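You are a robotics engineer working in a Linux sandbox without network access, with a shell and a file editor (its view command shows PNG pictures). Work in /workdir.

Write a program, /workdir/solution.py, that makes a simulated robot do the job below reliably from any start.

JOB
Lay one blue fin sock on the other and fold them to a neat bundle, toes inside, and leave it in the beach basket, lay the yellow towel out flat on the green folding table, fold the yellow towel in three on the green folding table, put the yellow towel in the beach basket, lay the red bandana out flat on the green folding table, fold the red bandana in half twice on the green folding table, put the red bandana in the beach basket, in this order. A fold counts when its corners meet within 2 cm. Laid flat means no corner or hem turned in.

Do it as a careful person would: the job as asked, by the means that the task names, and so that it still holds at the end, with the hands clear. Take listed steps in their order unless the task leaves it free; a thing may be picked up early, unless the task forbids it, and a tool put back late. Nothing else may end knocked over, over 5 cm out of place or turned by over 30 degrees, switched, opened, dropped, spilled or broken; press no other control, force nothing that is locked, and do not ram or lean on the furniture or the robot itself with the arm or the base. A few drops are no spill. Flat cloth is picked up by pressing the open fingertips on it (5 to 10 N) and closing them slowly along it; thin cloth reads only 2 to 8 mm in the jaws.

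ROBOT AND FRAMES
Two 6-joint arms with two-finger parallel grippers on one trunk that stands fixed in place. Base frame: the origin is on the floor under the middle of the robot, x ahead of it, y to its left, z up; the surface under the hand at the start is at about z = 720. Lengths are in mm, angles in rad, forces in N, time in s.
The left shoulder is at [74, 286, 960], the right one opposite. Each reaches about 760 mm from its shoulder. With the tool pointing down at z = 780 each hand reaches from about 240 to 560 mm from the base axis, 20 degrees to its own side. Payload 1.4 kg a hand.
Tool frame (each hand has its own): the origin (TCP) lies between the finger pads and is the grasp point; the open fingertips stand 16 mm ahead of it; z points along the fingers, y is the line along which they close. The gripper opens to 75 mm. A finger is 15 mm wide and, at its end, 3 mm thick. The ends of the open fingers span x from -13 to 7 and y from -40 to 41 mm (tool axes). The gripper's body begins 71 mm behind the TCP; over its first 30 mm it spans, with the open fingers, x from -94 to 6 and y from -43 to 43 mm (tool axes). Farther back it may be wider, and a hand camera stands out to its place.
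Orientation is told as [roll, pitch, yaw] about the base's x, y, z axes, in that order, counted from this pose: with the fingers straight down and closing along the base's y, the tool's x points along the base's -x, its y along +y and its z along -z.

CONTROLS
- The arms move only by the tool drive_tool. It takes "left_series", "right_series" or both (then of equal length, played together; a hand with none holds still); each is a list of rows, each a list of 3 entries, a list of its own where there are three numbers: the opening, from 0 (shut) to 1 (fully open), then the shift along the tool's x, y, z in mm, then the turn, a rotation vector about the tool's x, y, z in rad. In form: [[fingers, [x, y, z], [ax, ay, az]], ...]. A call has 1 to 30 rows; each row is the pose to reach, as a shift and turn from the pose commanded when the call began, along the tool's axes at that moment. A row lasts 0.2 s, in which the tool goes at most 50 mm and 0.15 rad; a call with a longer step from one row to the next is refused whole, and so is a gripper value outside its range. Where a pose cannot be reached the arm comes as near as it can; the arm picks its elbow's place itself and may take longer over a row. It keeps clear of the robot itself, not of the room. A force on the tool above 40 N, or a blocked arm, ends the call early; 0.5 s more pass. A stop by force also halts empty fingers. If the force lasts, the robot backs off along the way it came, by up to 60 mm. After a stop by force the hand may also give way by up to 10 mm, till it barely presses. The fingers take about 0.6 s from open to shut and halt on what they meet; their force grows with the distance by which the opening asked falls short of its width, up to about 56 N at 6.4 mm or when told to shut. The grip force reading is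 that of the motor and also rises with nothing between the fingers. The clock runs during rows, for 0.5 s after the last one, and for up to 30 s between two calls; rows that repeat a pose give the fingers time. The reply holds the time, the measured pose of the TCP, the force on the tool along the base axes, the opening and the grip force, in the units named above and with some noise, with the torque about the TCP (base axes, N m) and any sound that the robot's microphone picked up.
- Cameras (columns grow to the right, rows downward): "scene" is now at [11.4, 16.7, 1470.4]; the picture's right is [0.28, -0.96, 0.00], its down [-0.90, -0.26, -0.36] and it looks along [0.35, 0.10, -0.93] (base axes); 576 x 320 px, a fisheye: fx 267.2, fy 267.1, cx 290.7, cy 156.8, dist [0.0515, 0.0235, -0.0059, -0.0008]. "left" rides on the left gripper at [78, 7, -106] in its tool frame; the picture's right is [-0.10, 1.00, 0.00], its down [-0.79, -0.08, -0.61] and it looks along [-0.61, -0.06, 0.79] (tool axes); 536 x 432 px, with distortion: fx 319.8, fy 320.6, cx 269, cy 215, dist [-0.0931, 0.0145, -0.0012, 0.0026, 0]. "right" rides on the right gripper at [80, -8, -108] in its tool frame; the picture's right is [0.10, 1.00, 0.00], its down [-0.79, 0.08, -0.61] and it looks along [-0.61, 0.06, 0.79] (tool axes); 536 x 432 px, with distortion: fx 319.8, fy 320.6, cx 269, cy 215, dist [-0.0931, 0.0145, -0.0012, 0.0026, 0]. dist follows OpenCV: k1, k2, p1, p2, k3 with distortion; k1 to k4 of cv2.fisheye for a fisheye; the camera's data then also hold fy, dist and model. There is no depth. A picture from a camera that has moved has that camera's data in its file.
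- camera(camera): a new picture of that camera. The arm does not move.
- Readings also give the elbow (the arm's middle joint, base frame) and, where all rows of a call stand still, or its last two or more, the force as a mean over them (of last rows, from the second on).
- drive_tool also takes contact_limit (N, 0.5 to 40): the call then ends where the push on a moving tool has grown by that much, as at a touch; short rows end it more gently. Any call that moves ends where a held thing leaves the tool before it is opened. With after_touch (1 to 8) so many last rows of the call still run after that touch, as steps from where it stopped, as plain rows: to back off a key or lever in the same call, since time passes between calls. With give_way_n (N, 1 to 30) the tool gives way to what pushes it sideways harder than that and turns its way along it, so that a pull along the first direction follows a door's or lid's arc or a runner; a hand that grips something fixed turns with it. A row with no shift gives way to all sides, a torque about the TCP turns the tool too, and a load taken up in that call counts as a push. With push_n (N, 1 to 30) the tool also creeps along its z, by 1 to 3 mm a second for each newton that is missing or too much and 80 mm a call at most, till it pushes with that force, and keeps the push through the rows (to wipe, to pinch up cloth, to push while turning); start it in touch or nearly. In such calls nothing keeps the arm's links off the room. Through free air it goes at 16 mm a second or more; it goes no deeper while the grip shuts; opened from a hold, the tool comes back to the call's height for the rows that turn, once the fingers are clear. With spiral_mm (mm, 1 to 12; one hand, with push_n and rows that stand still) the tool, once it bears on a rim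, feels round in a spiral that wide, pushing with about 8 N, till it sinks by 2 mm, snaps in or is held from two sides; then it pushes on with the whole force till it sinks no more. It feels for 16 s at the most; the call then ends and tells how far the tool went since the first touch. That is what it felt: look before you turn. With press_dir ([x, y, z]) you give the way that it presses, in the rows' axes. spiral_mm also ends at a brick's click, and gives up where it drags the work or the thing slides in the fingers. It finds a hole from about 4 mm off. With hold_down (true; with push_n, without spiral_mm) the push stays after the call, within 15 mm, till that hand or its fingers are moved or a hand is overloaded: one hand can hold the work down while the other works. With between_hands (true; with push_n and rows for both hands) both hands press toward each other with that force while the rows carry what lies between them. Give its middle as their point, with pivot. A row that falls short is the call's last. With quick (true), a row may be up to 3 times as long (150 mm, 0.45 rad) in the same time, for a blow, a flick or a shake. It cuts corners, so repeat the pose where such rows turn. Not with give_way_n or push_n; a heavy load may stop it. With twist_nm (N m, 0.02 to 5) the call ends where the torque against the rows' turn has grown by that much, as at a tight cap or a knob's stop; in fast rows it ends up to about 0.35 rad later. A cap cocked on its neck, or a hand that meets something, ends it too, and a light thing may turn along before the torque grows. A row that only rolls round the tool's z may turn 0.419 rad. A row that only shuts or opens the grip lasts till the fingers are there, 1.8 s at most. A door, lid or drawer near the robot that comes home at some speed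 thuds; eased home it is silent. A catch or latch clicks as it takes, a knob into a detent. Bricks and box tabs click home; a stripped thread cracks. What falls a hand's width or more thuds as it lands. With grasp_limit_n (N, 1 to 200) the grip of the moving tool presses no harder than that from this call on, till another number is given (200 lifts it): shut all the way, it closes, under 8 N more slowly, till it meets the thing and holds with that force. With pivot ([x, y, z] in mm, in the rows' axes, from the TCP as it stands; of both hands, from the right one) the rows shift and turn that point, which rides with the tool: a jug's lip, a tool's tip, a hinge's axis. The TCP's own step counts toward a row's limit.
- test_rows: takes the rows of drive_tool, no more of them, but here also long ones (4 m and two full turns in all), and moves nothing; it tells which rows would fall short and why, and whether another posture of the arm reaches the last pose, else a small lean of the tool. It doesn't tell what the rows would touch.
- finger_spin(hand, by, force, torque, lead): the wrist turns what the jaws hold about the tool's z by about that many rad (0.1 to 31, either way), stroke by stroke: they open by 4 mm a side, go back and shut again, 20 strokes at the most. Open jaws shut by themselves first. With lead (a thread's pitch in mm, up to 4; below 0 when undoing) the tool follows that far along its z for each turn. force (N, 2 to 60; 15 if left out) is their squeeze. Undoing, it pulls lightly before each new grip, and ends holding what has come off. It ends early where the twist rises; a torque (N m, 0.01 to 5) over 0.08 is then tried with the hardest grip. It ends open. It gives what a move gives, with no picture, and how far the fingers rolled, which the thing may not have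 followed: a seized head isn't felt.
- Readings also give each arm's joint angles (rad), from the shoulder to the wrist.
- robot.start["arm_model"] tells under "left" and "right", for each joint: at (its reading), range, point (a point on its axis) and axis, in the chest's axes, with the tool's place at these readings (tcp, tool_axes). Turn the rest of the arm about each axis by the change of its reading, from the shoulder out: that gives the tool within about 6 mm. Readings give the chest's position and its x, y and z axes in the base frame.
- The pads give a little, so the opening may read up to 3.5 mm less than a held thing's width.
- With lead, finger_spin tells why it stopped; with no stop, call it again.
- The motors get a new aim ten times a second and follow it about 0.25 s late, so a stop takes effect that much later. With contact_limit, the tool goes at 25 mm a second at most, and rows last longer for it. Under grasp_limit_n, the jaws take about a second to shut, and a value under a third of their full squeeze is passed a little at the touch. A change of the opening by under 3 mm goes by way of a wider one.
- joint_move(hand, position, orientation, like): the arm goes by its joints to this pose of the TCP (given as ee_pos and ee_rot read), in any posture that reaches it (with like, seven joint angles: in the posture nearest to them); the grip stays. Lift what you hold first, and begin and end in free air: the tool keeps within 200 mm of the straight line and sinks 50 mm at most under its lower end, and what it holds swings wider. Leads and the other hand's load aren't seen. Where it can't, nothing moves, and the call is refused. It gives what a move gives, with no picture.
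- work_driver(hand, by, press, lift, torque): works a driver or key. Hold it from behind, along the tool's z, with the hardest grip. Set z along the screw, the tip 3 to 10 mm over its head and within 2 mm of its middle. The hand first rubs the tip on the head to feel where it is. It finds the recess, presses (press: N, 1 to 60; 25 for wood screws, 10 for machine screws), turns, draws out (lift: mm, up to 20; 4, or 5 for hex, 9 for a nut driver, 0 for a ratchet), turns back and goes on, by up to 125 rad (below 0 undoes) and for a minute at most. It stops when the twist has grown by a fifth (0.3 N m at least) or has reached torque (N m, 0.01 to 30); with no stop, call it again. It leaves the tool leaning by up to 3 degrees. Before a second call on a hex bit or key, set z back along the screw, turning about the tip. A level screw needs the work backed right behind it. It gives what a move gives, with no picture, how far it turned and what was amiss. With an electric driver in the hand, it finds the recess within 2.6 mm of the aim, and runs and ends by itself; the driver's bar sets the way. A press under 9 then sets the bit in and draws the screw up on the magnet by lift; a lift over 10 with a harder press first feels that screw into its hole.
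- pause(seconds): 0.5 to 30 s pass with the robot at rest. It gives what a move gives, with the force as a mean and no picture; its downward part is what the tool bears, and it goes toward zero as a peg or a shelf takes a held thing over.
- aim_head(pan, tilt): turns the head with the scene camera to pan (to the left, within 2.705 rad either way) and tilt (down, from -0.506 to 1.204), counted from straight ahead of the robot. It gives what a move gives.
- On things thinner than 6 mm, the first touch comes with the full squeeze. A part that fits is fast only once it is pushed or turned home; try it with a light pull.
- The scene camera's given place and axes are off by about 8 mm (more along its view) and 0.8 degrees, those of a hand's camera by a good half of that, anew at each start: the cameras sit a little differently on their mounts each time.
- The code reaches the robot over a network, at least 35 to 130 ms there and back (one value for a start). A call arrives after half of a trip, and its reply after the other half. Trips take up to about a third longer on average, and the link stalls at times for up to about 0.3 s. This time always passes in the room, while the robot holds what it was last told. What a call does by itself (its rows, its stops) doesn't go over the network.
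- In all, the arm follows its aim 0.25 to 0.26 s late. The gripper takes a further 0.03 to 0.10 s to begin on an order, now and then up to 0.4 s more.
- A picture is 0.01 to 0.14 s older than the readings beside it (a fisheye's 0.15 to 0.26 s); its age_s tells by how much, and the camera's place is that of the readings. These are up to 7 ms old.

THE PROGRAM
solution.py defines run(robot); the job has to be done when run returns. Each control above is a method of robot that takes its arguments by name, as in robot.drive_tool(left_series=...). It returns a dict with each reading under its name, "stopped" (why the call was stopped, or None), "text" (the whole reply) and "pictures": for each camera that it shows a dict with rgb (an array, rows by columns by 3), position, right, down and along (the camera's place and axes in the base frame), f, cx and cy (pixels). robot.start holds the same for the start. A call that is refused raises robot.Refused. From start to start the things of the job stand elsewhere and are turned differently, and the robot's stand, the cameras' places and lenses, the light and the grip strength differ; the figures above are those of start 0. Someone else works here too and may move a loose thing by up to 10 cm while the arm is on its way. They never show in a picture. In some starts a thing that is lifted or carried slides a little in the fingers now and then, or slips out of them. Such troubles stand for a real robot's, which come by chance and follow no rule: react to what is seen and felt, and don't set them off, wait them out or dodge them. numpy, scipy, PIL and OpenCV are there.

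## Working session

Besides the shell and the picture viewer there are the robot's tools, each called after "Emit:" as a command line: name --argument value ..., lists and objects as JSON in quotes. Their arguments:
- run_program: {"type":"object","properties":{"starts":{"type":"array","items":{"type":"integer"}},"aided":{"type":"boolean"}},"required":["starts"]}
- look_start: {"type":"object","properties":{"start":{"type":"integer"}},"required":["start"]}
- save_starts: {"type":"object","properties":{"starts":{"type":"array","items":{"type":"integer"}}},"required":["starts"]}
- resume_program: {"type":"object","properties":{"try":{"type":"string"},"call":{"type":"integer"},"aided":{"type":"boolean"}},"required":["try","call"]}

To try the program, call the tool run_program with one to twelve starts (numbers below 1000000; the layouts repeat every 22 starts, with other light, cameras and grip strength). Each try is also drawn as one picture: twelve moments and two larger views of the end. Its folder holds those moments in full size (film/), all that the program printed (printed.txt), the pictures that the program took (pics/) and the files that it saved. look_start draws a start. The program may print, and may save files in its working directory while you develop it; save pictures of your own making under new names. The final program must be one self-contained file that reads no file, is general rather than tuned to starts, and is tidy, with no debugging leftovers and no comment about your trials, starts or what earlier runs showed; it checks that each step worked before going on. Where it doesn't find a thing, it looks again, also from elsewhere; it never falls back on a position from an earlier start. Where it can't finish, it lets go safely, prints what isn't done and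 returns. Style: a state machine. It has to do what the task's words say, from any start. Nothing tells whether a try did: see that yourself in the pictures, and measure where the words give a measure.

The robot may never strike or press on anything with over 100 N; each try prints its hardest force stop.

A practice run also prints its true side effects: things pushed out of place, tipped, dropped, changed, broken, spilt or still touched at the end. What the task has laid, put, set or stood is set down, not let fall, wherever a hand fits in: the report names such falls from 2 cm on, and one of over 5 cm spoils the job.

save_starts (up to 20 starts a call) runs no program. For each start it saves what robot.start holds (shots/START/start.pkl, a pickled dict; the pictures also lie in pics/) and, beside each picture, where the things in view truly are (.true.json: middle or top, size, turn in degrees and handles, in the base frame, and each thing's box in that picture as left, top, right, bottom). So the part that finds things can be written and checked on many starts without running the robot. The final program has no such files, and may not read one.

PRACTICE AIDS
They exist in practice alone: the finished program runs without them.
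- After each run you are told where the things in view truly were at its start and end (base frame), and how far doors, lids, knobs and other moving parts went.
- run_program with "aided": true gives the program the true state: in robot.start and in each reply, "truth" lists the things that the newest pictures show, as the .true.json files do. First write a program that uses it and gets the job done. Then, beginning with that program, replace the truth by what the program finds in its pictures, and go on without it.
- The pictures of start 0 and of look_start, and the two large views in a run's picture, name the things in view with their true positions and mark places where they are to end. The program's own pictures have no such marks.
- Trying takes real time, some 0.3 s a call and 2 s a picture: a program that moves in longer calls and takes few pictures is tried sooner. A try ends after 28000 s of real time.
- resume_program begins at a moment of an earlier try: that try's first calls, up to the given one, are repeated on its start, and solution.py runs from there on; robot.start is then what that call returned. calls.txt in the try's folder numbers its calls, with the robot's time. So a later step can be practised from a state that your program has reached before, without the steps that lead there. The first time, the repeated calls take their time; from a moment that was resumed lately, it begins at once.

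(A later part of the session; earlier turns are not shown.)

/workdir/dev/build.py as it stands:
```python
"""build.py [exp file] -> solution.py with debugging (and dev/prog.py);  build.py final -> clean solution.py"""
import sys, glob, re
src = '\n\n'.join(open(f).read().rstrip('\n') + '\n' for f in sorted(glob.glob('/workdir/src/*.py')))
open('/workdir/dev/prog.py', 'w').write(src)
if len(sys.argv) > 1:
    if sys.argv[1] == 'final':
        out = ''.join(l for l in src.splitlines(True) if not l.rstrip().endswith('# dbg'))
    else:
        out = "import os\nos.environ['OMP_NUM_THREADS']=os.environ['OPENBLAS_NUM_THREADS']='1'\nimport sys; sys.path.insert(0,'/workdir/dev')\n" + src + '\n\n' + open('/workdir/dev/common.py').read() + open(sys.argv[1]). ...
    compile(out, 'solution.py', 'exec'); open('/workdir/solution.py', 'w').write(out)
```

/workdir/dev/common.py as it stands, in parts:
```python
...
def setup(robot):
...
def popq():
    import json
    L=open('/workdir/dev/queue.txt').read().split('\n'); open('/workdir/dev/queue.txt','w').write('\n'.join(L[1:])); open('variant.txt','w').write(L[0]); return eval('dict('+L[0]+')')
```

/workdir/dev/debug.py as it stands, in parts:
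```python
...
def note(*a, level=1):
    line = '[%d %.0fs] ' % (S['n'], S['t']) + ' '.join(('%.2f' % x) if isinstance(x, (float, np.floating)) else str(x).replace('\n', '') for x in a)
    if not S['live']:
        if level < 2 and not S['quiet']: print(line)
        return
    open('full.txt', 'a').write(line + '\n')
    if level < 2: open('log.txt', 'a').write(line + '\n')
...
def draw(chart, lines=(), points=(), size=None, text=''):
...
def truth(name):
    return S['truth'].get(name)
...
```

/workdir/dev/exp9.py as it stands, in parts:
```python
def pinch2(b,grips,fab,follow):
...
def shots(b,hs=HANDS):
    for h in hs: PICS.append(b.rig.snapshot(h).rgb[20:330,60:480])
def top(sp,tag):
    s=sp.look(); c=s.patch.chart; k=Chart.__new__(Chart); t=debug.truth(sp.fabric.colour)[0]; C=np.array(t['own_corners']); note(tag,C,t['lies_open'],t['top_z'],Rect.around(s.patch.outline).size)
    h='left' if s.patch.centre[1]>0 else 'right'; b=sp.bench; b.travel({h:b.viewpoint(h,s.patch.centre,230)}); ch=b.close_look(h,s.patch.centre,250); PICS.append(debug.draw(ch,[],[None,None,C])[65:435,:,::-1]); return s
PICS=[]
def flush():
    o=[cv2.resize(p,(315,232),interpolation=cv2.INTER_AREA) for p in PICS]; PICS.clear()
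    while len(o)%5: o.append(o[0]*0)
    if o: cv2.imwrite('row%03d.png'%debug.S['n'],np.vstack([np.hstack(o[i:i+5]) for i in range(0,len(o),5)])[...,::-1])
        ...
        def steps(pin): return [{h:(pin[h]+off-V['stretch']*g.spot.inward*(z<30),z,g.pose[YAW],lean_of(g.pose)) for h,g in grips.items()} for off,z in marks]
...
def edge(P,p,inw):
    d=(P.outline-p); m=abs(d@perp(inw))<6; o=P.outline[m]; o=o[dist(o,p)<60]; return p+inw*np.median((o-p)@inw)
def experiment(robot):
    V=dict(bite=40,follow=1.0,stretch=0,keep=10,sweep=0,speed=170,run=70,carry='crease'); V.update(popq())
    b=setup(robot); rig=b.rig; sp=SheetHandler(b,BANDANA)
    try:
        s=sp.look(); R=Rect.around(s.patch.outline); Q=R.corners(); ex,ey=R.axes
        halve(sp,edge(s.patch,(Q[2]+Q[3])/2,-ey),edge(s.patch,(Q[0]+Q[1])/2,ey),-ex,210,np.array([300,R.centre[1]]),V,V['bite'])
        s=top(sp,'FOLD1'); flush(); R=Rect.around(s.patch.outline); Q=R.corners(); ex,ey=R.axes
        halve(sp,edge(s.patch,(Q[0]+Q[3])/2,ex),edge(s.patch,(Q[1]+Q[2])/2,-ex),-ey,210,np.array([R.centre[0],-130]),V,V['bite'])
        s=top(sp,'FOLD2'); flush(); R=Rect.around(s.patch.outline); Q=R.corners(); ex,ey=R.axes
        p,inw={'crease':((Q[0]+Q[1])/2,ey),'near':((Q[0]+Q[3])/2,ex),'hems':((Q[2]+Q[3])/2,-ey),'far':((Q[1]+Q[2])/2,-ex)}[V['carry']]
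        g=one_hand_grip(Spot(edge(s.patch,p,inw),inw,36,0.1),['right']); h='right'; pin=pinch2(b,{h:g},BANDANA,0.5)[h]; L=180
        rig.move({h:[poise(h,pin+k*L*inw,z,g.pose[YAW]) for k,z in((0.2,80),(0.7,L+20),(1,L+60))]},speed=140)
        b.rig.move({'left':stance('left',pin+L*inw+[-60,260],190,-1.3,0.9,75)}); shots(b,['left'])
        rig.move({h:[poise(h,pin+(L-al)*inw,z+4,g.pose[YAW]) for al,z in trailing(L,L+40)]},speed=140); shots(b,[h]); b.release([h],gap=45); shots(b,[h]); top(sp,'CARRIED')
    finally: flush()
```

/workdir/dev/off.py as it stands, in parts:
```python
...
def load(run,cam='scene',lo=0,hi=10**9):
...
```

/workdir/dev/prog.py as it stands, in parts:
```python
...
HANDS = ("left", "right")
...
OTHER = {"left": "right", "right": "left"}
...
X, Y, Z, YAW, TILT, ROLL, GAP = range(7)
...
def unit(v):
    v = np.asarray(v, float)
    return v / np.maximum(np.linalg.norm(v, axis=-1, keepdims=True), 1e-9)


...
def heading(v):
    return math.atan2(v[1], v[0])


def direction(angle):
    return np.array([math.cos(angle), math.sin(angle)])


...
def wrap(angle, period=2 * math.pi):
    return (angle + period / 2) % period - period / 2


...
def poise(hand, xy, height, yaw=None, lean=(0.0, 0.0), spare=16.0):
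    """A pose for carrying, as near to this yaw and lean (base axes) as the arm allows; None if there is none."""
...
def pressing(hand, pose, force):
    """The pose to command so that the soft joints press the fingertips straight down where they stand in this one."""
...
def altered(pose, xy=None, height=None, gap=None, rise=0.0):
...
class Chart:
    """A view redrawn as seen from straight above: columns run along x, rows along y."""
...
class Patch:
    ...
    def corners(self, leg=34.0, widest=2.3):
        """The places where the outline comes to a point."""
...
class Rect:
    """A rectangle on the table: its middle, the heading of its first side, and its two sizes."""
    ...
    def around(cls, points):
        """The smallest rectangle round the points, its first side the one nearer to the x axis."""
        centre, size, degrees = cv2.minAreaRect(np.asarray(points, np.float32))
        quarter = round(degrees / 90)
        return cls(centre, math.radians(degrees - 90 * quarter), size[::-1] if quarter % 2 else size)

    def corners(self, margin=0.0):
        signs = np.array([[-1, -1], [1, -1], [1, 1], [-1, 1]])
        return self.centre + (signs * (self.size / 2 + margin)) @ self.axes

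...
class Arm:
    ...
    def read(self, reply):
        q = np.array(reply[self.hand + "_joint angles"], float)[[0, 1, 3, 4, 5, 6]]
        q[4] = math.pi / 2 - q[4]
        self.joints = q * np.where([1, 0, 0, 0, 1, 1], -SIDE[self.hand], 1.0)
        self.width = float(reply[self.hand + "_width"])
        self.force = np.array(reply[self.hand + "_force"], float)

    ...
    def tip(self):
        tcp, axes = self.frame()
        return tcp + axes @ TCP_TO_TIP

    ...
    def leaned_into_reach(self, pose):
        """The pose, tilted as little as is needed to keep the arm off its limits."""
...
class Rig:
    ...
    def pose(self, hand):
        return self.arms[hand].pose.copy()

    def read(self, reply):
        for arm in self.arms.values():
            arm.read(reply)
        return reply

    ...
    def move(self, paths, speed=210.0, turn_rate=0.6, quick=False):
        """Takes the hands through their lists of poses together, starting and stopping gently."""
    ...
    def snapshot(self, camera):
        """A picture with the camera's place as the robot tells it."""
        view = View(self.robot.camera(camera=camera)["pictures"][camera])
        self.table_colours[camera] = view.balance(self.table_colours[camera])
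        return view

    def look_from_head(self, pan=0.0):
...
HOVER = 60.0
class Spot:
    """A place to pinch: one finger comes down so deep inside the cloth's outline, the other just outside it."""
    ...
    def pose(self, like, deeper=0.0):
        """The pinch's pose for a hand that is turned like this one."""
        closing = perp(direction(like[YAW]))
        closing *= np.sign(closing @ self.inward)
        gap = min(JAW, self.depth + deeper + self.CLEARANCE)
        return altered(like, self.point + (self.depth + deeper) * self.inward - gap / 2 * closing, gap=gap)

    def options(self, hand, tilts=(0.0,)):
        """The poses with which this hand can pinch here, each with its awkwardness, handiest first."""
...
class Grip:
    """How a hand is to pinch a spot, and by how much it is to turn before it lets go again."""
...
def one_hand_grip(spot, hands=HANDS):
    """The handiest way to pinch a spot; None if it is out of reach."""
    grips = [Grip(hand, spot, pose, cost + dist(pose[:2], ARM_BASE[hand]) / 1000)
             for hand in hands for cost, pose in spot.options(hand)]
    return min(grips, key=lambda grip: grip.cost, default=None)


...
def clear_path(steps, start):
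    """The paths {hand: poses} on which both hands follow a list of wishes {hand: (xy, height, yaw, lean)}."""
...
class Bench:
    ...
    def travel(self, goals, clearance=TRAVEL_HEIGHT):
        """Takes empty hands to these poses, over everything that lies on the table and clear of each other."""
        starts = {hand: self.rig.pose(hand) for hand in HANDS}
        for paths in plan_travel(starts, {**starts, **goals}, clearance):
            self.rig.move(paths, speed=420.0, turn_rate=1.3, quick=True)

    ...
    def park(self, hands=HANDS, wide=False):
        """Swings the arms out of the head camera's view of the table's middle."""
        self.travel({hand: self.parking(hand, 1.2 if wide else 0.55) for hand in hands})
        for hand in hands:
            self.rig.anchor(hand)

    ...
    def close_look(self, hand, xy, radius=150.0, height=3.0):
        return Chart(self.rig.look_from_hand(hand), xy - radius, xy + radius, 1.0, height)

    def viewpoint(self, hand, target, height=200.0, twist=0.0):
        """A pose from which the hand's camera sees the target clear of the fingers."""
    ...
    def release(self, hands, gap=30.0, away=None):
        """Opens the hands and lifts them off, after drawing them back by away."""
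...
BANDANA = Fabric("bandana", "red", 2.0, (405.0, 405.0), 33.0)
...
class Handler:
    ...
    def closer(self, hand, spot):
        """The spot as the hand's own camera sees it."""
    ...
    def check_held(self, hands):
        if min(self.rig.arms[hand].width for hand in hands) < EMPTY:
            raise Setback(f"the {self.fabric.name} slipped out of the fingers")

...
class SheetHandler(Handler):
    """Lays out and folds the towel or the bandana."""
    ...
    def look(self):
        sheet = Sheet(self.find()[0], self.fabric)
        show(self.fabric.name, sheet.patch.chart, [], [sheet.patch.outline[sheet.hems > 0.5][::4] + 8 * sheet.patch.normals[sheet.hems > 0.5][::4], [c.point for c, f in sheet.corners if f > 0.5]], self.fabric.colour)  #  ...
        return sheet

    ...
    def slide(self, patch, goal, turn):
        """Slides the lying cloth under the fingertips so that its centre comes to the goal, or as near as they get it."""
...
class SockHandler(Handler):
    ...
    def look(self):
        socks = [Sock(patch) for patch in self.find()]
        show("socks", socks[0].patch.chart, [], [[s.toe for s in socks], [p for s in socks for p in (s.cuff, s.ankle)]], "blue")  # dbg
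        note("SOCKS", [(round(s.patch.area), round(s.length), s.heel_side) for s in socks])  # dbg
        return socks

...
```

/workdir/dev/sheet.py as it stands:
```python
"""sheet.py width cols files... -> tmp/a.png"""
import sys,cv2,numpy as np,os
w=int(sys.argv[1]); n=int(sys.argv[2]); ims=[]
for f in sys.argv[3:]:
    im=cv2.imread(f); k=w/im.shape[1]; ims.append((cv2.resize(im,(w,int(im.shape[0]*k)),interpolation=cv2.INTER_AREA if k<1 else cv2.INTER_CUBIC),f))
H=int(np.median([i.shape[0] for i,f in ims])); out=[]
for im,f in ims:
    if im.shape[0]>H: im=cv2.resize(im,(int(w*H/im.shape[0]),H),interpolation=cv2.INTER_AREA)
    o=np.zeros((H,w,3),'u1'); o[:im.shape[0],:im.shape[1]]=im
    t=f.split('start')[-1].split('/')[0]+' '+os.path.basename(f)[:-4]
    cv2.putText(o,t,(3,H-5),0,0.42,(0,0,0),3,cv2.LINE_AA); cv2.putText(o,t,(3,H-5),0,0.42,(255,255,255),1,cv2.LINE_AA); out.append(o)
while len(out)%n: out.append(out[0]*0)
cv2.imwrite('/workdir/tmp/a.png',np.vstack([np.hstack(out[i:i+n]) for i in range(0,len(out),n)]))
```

View /workdir/tmp/a.png

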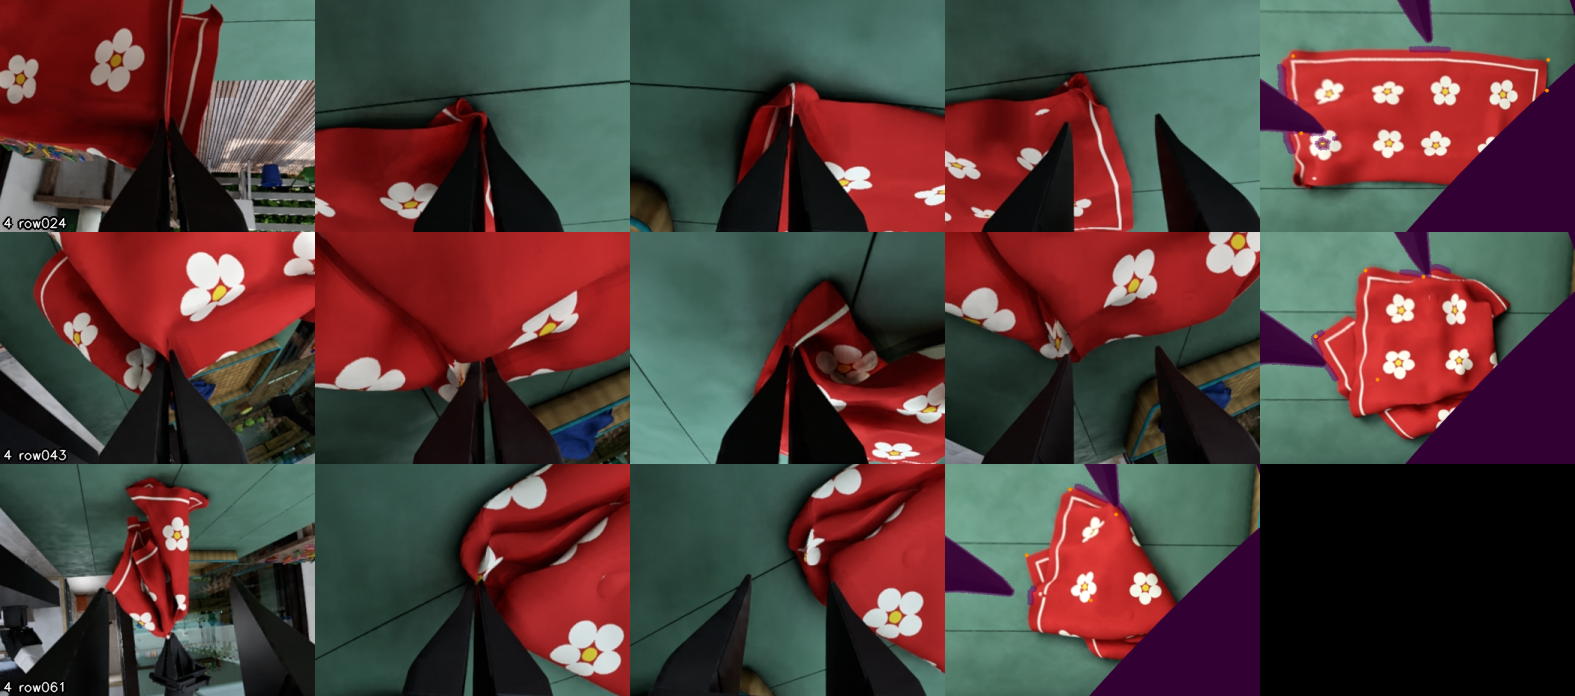

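```bash
cd /workdir; cat > tmp/t11.py <<'E'
import glob,pickle,numpy as np
D={'red':set(),'yellow':set(),'blue':set()}; Zs={k:[] for k in D}; S={k:set() for k in D}
for f in glob.glob('/workdir/runs/0[12]*/meta/*.pkl'):
    try: m=pickle.load(open(f,'rb'))
    except Exception: continue
    for t in m['truth'] or []:
        if 'own_corners' in t:
            k=t['name'].split()[0]; C=np.array(t['own_corners']); H=np.array(t['corners']); Zs[k]+=list(C[:,2])
            if t['lies_open']>0.8:
                for h in H:
                    d=np.linalg.norm(C-h,axis=1).min()
                    if 0<d<120: D[k].add((tuple(h//4),round(d)))
            if t['lies_open']>0.97: S[k].add(tuple((np.linalg.norm(C-np.roll(C,1,0),axis=1)/3).round()*3))
for k in D:
    d=[x[1] for x in D[k]]; print(k,len(d)); h=np.histogram(d,np.arange(0,121,3))[0]; print(' '.join('%d:%d'%(3*i,n) for i,n in enumerate(h)))
    print(' z',np.histogram(Zs[k],np.arange(719.5,765,1))[0]); print(np.percentile(np.array(list(S[k])),[10,50,90,100],axis=0))
E
python3 tmp/t11.py
```

```text
red 261
0:0 3:2 6:3 9:0 12:17 15:51 18:16 21:16 24:17 27:29 30:42 33:22 36:11 39:3 42:10 45:9 48:1 51:2 54:2 57:4 60:2 63:2 66:0 69:0 72:0 75:0 78:0 81:0 84:0 87:0 90:0 93:0 96:0 99:0 102:0 105:0 108:0 111:0 114:0 117:0
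 z [   1 2809  272  270  189  144  186   89  125  189   62   73   52   67
   84  131   55   45   28   26   42   97    6   16   11   43   23   12
    7   10   49    7    4    8    2    8   14   13    9   10    2    9
    3    1    0]
[[383.7 374.4 380.7 387. ]
 [396.  385.5 390.  396. ]
 [408.3 402.  402.3 405.3]
 [414.  405.  405.  411. ]]
yellow 49
0:0 3:0 6:0 9:0 12:1 15:10 18:8 21:0 24:1 27:1 30:6 33:5 36:1 39:2 42:0 45:5 48:0 51:4 54:1 57:0 60:0 63:1 66:0 69:2 72:0 75:0 78:0 81:0 84:1 87:0 90:0 93:0 96:0 99:0 102:0 105:0 108:0 111:0 114:0 117:0
 z [   0  189  226 2223  179  294   93  327  171   82  102   69  139   43
   21   41   17   28   11   17   17   52   45   39   28   12   15   16
   31    3   78    9    7    2   57    9   50   26    8  192    0    1
    0    2   71]
[[468.6 276.  484.2 283.8]
 [486.  291.  495.  291. ]
 [492.  295.2 498.  295.2]
 [492.  297.  498.  297. ]]
blue 38
0:0 3:7 6:9 9:1 12:0 15:2 18:2 21:1 24:0 27:0 30:0 33:0 36:0 39:0 42:0 45:0 48:0 51:0 54:16 57:0 60:0 63:0 66:0 69:0 72:0 75:0 78:0 81:0 84:0 87:0 90:0 93:0 96:0 99:0 102:0 105:0 108:0 111:0 114:0 117:0
 z [   0   13  383  361    0 1691 2198  684  374  231  255   94  220   84
   14   69  104  405  261  193  131  276  291   33  236  135  160  129
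  153  133   82   78  112  325   50  241  270   58   17    0    0    0
    1   80    0]
[[339.  216.  222.3  75. ]
 [339.  216.  223.5  75. ]
 [339.  216.  224.7  75. ]
 [339.  216.  225.   75. ]]
```

```bash
cd /workdir && python3 - <<'E'
s=open('dev/exp9.py').read()
s=s[:s.index('def experiment')]
s=s.replace("    h='left' if s.patch.centre[1]>0 else 'right'; b=sp.bench; b.travel({h:b.viewpoint(h,s.patch.centre,230)}); ch=b.close_look(h,s.patch.centre,250); PICS.append(debug.draw(ch,[],[None,None,C])[65:435,:,::-1]); return s",
"    ch=Chart(sp.rig.look_from_head(),s.patch.centre-[230,310],s.patch.centre+[230,310],1.0); PICS.append(debug.draw(ch,[],[None,None,C])[...,::-1]); return s")
s+='''
def flip(sp,Q,src,dst,V,bite,level):
    b=sp.bench; rig=b.rig; D={}; G={}
    for h in HANDS:
        c=Q[src[h]]; t=c+V['share']*(Q[dst[h]]-c); along=unit(Q[src[OTHER[h]]]-c); way=unit(t-c); inw=unit(way+along)
        spot=Spot(c,inw,bite,0.14,True); turn=-2*wrap(heading(inw)-heading(way)); a=bite*0.707
        p=min((o for o in spot.options(h,(V['t0'],)) if direction(o[1][YAW])@along>0),key=lambda o:o[0])[1]
        D[h]=dict(t=t,along=along,way=way,turn=turn,end=t+(a-V['stretch'])*along+(V['over']-a)*way,p=p,o=unit(way-along)); G[h]=Grip(h,spot,p,0)
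    b.travel({h:altered(g.pose,height=HOVER,gap=70) for h,g in G.items()})
    for h,g in G.items(): g.spot=sp.closer(h,g.spot); g.pose=g.spot.pose(g.pose)
    pin=pinch2(b,G,sp.fabric,V['follow']); sp.check_held(HANDS); H=V['H']; steps=[]
    for sh,z,tu,bu in ((0.04,25,0,0.3),(0.14,0.6*H,0.05,0.8),(0.3,H,0.3,1),(0.45,H,0.55,1),(0.6,H,0.8,1),(0.8,0.65*H,1,0.7),(0.93,28,1,0.3),(1,V['low'],1,0)):
        steps.append({h:(pin[h]+sh*(d['end']-pin[h])+V['slack']*math.sin(math.pi*tu)*d['along'],z+level,(y:=d['p'][YAW]+tu*d['turn']),(d['p'][TILT]+bu*V['bump']+sh*V['dt'])*direction(y)) for h,d in D.items()})
    path=clear_path(steps,{h:rig.pose(h) for h in HANDS}); rig.move(path,speed=130,turn_rate=0.8); shots(b)
    note('arrived',[(rig.arms[h].width,(rig.arms[h].tip()-path[h][-1][:3]).round(),path[h][3][3:6],path[h][-1][3:6]) for h in HANDS])
    P={h:rig.pose(h) for h in HANDS}; g=V['gap']; z=V['low']+level
    def at(h,k,z):
        p=rig.arms[h].leaned_into_reach(altered(P[h],P[h][:2]+k*D[h]['o'],z,g)); return altered(p,rise=g/2*abs(math.sin(p[ROLL])))
    rig.move({h:at(h,g/2,z) for h in HANDS},speed=60); rig.move({h:at(h,g/2+V['sweep'],z-V['dip']) for h in HANDS},speed=70)
    note('swept',[(rig.arms[h].tip()-[0,0,720]).round() for h in HANDS])
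    rig.move({h:[altered(rig.pose(h),rise=25),altered(P[h],D[h]['t']-8*D[h]['o'],45,75)] for h in HANDS},speed=130); shots(b)
def box(s):
    R=Rect.around(s.patch.outline); R.size-=8; return R,R.corners()
def experiment(robot):
    V=dict(follow=1.0,stretch=0,over=0,H=110,slack=8,bump=0.4,dt=0,t0=0.5,low=7,gap=24,sweep=35,dip=0,share=1,out=0,n=3,bite=33,bite2=42); V.update(popq())
    b=setup(robot); rig=b.rig; sp=SheetHandler(b,BANDANA); N,F={'left':3,'right':0},{'left':2,'right':1}; way=(N,F) if V['out'] else (F,N)
    try:
        s=sp.look(); flip(sp,box(s)[1],*way,V,V['bite'],2); s=top(sp,'FOLD1'); flush()
        if V['n']<2: return
        sp.slide(s.patch,np.array([450.,0]),math.pi/2+0.1); s=sp.look()
        flip(sp,box(s)[1],*way,V,V['bite2'],5); s=top(sp,'FOLD2'); flush(); R,Q=box(s); ex,ey=R.axes
        if V['n']<3: return
        p,inw=(Q[0]+Q[1])/2,ey
        g=one_hand_grip(Spot(edge(s.patch,p,inw),inw,44,0.1),['right']); h='right'; pin=pinch2(b,{h:g},BANDANA,0.5)[h]
        rig.move({h:[poise(h,pin-k*inw,z,g.pose[YAW]) for k,z in((60,30),(140,80))]},speed=100); shots(b,[h]); PICS.append(rig.snapshot('scene').rgb[70:250,250:490])
        rig.move({h:[poise(h,np.array([x,y]),z,g.pose[YAW]) for x,y,z in((pin[0]+60,-330,80),(490,-420,50),(490,-510,14))]},speed=100); shots(b,[h]); b.release([h],gap=45); shots(b,[h]); b.park(wide=True)
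        PICS.append(rig.snapshot('scene').rgb[70:250,300:540]); note('IN',debug.truth('red'))
    finally: flush()
'''
open('dev/exp10.py','w').write(s)
E
echo 'n=3' > dev/queue.txt; python3 dev/build.py dev/exp10.py
```

```text
(no output)
```

Emit:
resume_program --try "021_start4" --call 112 --aided true

```text
start 4: the program ran to its end; ended at 260 s after 36 calls; force stops 0; side effects: none; picture: runs/032_start4/film.png
truly, at the start (base frame, mm): beach basket top [562.0, -427.0, 724.0], turned -94.0 degrees; blue fin sock middle [380.0, 26.0, 723.0], its own corners (two of the hem, then the upper outer ends) [[229.0, 134.0, 726.0], [343.0, -50.0, 722.0], [566.0, -33.0, 723.0], [556.0, 42.0, 726.0]], the middle of its top edge [359.0, 47.0, 722.0], 100% lying open; blue fin sock middle [375.0, -151.0, 723.0], its own corners (two of the hem, then the upper outer ends) [[254.0, -9.0, 726.0], [320.0, -215.0, 722.0], [541.0, -253.0, 723.0], [549.0, -178.0, 726.0]], the middle of its top edge [359.0, -125.0, 722.0], 100% lying open; yellow towel middle [327.0, 296.0, 741.0], its own corners [[275.0, 336.0, 723.0], [360.0, 420.0, 724.0], [409.0, 360.0, 731.0], [205.0, 237.0, 723.0]], 26% lying open; green folding table top [500.0, -40.0, 720.0], turned -90.0 degrees; red bandana middle [604.0, 299.0, 749.0], its own corners [[623.0, 312.0, 721.0], [528.0, 172.0, 731.0], [669.0, 329.0, 733.0], [685.0, 436.0, 721.0]], 15% lying open
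truly, at the end (base frame, mm): beach basket top [562.0, -427.0, 724.0], turned -94.0 degrees; blue fin sock middle [502.0, -432.0, 734.0], its own corners (two of the hem, then the upper outer ends) [[537.0, -408.0, 728.0], [428.0, -478.0, 725.0], [523.0, -442.0, 725.0], [518.0, -464.0, 726.0]], the middle of its top edge [510.0, -454.0, 741.0], 45% lying open; blue fin sock middle [504.0, -431.0, 753.0], its own corners (two of the hem, then the upper outer ends) [[525.0, -426.0, 756.0], [431.0, -460.0, 737.0], [556.0, -439.0, 738.0], [525.0, -466.0, 742.0]], the middle of its top edge [498.0, -430.0, 771.0], 48% lying open; yellow towel middle [332.0, 473.0, 746.0], its own corners [[328.0, 457.0, 722.0], [332.0, 566.0, 721.0], [338.0, 540.0, 759.0], [275.0, 392.0, 723.0]], 21% lying open; green folding table top [500.0, -40.0, 720.0], turned -90.0 degrees; red bandana middle [451.0, 1.0, 722.0], its own corners [[263.0, -112.0, 721.0], [246.0, -88.0, 737.0], [651.0, -95.0, 725.0], [667.0, -82.0, 723.0]], 51% lying open; beach basket middle [562.0, -427.0, 740.0], turned -94.0 degrees
```

```bash
cd /workdir; W=700 dev/lg runs/032*/log.txt | grep -vE "anchor|seen| V "; python3 dev/sheet.py 1575 1 runs/032*/row*.png
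```

```text
[14 225s] pinch 0 [1.8 1.6] [1.8 [644.67 178.02 -0.8  0.6 ] 1.6 [644.46 -201.83 0.77 0.6 ]]
[18 233s] arrived [1.8 [1 -2 1] [-1.66 1  0 ] [-2.14 0.58 -0.06] 1.7 [5 6 2] [1.64 1  0 ] [2.12 0.58 0.13]]
[20 236s] swept [[227 224 9] [222 -213 11]]
[26 242s] FOLD1 [[236 198 721] [261 215 737] [231 -187 730] [245 -204 723]] 0.52 738.00 [220.75 437.18]
[28 244s] slide [340.52 7.14] [450 0] 1.67 1.00 1.00 [[394 153 299 39] [281 -141 603 -45]]
[36 260s] ck most recent call last: | File "solution.py" line 1816 in run | try: experimentrobot | | File "solution.py" line 1916 in experiment | flipspboxs[1]*wayVV[bite2]5; s=topspFOLD2; flush; RQ=boxs; exey=R.axes | | File "solution.py" line 1892 in flip | p=mino for o in spot.optionshV[t0] if directiono[1][YAW]@along>0key=lambda o:o[0][1] | | ValueError: min iterable argument is empty | 
[36 260s] real 150.66
```

View /workdir/tmp/a.png

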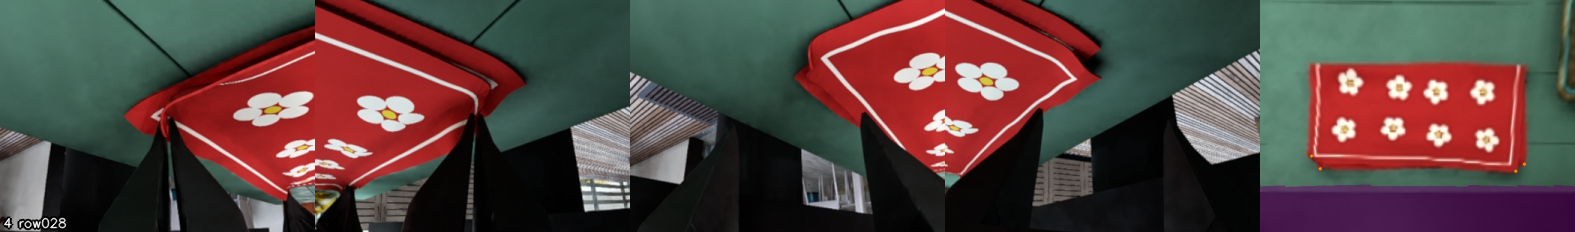

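```bash
cd /workdir && tail -2 runs/032*/calls.txt | cut -c1-150; python3 - <<'E'
s=open('dev/exp10.py').read()
s=s.replace("Spot(c,inw,bite,0.14,True)","Spot(c,inw,bite,0.3,True)")
a=s.index("        s=sp.look(); flip(sp,box"); c=s.index("        flip(sp,box(s)[1],*way,V,V['bite2']")
s=s[:a]+'''        rig.look_from_head(); h='right'
        for z0,z1,f in((6,6,0),(8,2,1.5),(12,1,5)):
            C=corners('red'); c=C[1,:2]; o=unit([-1,-1]); p=Spot(c,-o,20,0.1).options(h)[0][1]; p=altered(p,c,gap=0)
            rig.move({h:altered(p,c-22*o,50,70)}); shots(b,[h]); e=altered(p,c+(14 if f<5 else 0)*o,z1)
            rig.move({h:[altered(p,c-22*o,35),altered(p,c-22*o,z0),altered(p,c-(0 if f<5 else 8)*o,z0),e,pressing(h,e,f)]},speed=60); t=rig.arms[h].tip(); shots(b,[h])
            rig.move({h:[altered(e,height=30),altered(p,c,50,70)]}); rig.snapshot(h); note('iron',t,corners('red')[:2])
        shots(b,[h]); flush(); s=sp.look(); sp.slide(s.patch,np.array([432.,0]),-0.03); s=sp.look()
'''+s[c:]
open('dev/exp11.py','w').write(s)
E
echo 'n=3' > dev/queue.txt; python3 dev/build.py dev/exp11.py
```

```text
147 259.6 s pause
148 259.7 s camera
```

Emit:
resume_program --try "032_start4" --call 148 --aided true

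```text
start 4: the program ran to its end; ended at 322 s after 48 calls; force stops 0; side effects: bandana is still touched; picture: runs/033_start4/film.png
truly, at the start (base frame, mm): beach basket top [562.0, -427.0, 724.0], turned -94.0 degrees; blue fin sock middle [380.0, 26.0, 723.0], its own corners (two of the hem, then the upper outer ends) [[229.0, 134.0, 726.0], [343.0, -50.0, 722.0], [566.0, -33.0, 723.0], [556.0, 42.0, 726.0]], the middle of its top edge [359.0, 47.0, 722.0], 100% lying open; blue fin sock middle [375.0, -151.0, 723.0], its own corners (two of the hem, then the upper outer ends) [[254.0, -9.0, 726.0], [320.0, -215.0, 722.0], [541.0, -253.0, 723.0], [549.0, -178.0, 726.0]], the middle of its top edge [359.0, -125.0, 722.0], 100% lying open; yellow towel middle [327.0, 296.0, 741.0], its own corners [[275.0, 336.0, 723.0], [360.0, 420.0, 724.0], [409.0, 360.0, 731.0], [205.0, 237.0, 723.0]], 26% lying open; green folding table top [500.0, -40.0, 720.0], turned -90.0 degrees; red bandana middle [604.0, 299.0, 749.0], its own corners [[623.0, 312.0, 721.0], [528.0, 172.0, 731.0], [669.0, 329.0, 733.0], [685.0, 436.0, 721.0]], 15% lying open
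truly, at the end (base frame, mm): blue fin sock middle [502.0, -432.0, 734.0], its own corners (two of the hem, then the upper outer ends) [[537.0, -408.0, 728.0], [428.0, -478.0, 725.0], [523.0, -442.0, 725.0], [518.0, -464.0, 726.0]], the middle of its top edge [510.0, -454.0, 741.0], 45% lying open; blue fin sock middle [504.0, -431.0, 753.0], its own corners (two of the hem, then the upper outer ends) [[525.0, -426.0, 756.0], [431.0, -460.0, 737.0], [556.0, -439.0, 738.0], [525.0, -466.0, 742.0]], the middle of its top edge [498.0, -430.0, 771.0], 48% lying open; yellow towel middle [332.0, 473.0, 746.0], its own corners [[328.0, 457.0, 722.0], [332.0, 566.0, 721.0], [338.0, 540.0, 759.0], [275.0, 392.0, 723.0]], 21% lying open; green folding table top [500.0, -40.0, 720.0], turned -90.0 degrees; red bandana middle [443.0, -4.0, 723.0], its own corners [[258.0, -114.0, 721.0], [236.0, -96.0, 734.0], [612.0, -72.0, 746.0], [630.0, -62.0, 733.0]], 49% lying open; beach basket middle [562.0, -427.0, 740.0], turned -94.0 degrees
```

```bash
cd /workdir; W=500 dev/lg runs/033*/log.txt | grep -vE "anchor|seen| V "; python3 dev/sheet.py 1575 1 $(ls runs/033*/row*.png | head -1); python3 -c "
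import cv2,glob,numpy as np
cv2.imwrite('/workdir/tmp/a.png',np.vstack([cv2.imread(f) for f in sorted(glob.glob('/workdir/runs/033*/row*.png'))]))"
```

```text
[12 273s] iron [237.7 -95.49 726.89] [[263 -112 721] [245 -90 737]]
[18 279s] iron [232.09 -101.75 720.3 ] [[263 -112 721] [245 -90 737]]
[24 285s] iron [242.82 -94.42 717.4 ] [[263 -112 721] [242 -95 734]]
[28 289s] slide [452.97 4.4 ] [432 0] -0.03 1.00 1.00 [[422 59 402 56] [602 -46 579 -55]]
[47 320s] pinch 0 [1.5 1.9] [1.5 [649.83 78.66 -0.52 0.6 ] 1.9 [640.15 -79  0.53 0.6 ]]
[48 322s] STOPPED stopped in row 1 left hand: the held thing left the tool; the commanded pose is now the measured one
[48 322s] h for h in HANDS}; rig.movepathspeed=130turn_rate=0.8; shotsb | | File "solution.py" line 622 in move | self.play{hand: [poses[hand][i] for i in part] for hand in poses} quick | | File "solution.py" line 661 in play | raise Setbackf"a move fell short: {trouble}" | <run_path>.Setback: a move fell short: stopped in row 1 left hand: the held thing left the tool; the commanded pose is now the measured one | 
[48 322s] real 217.57
```

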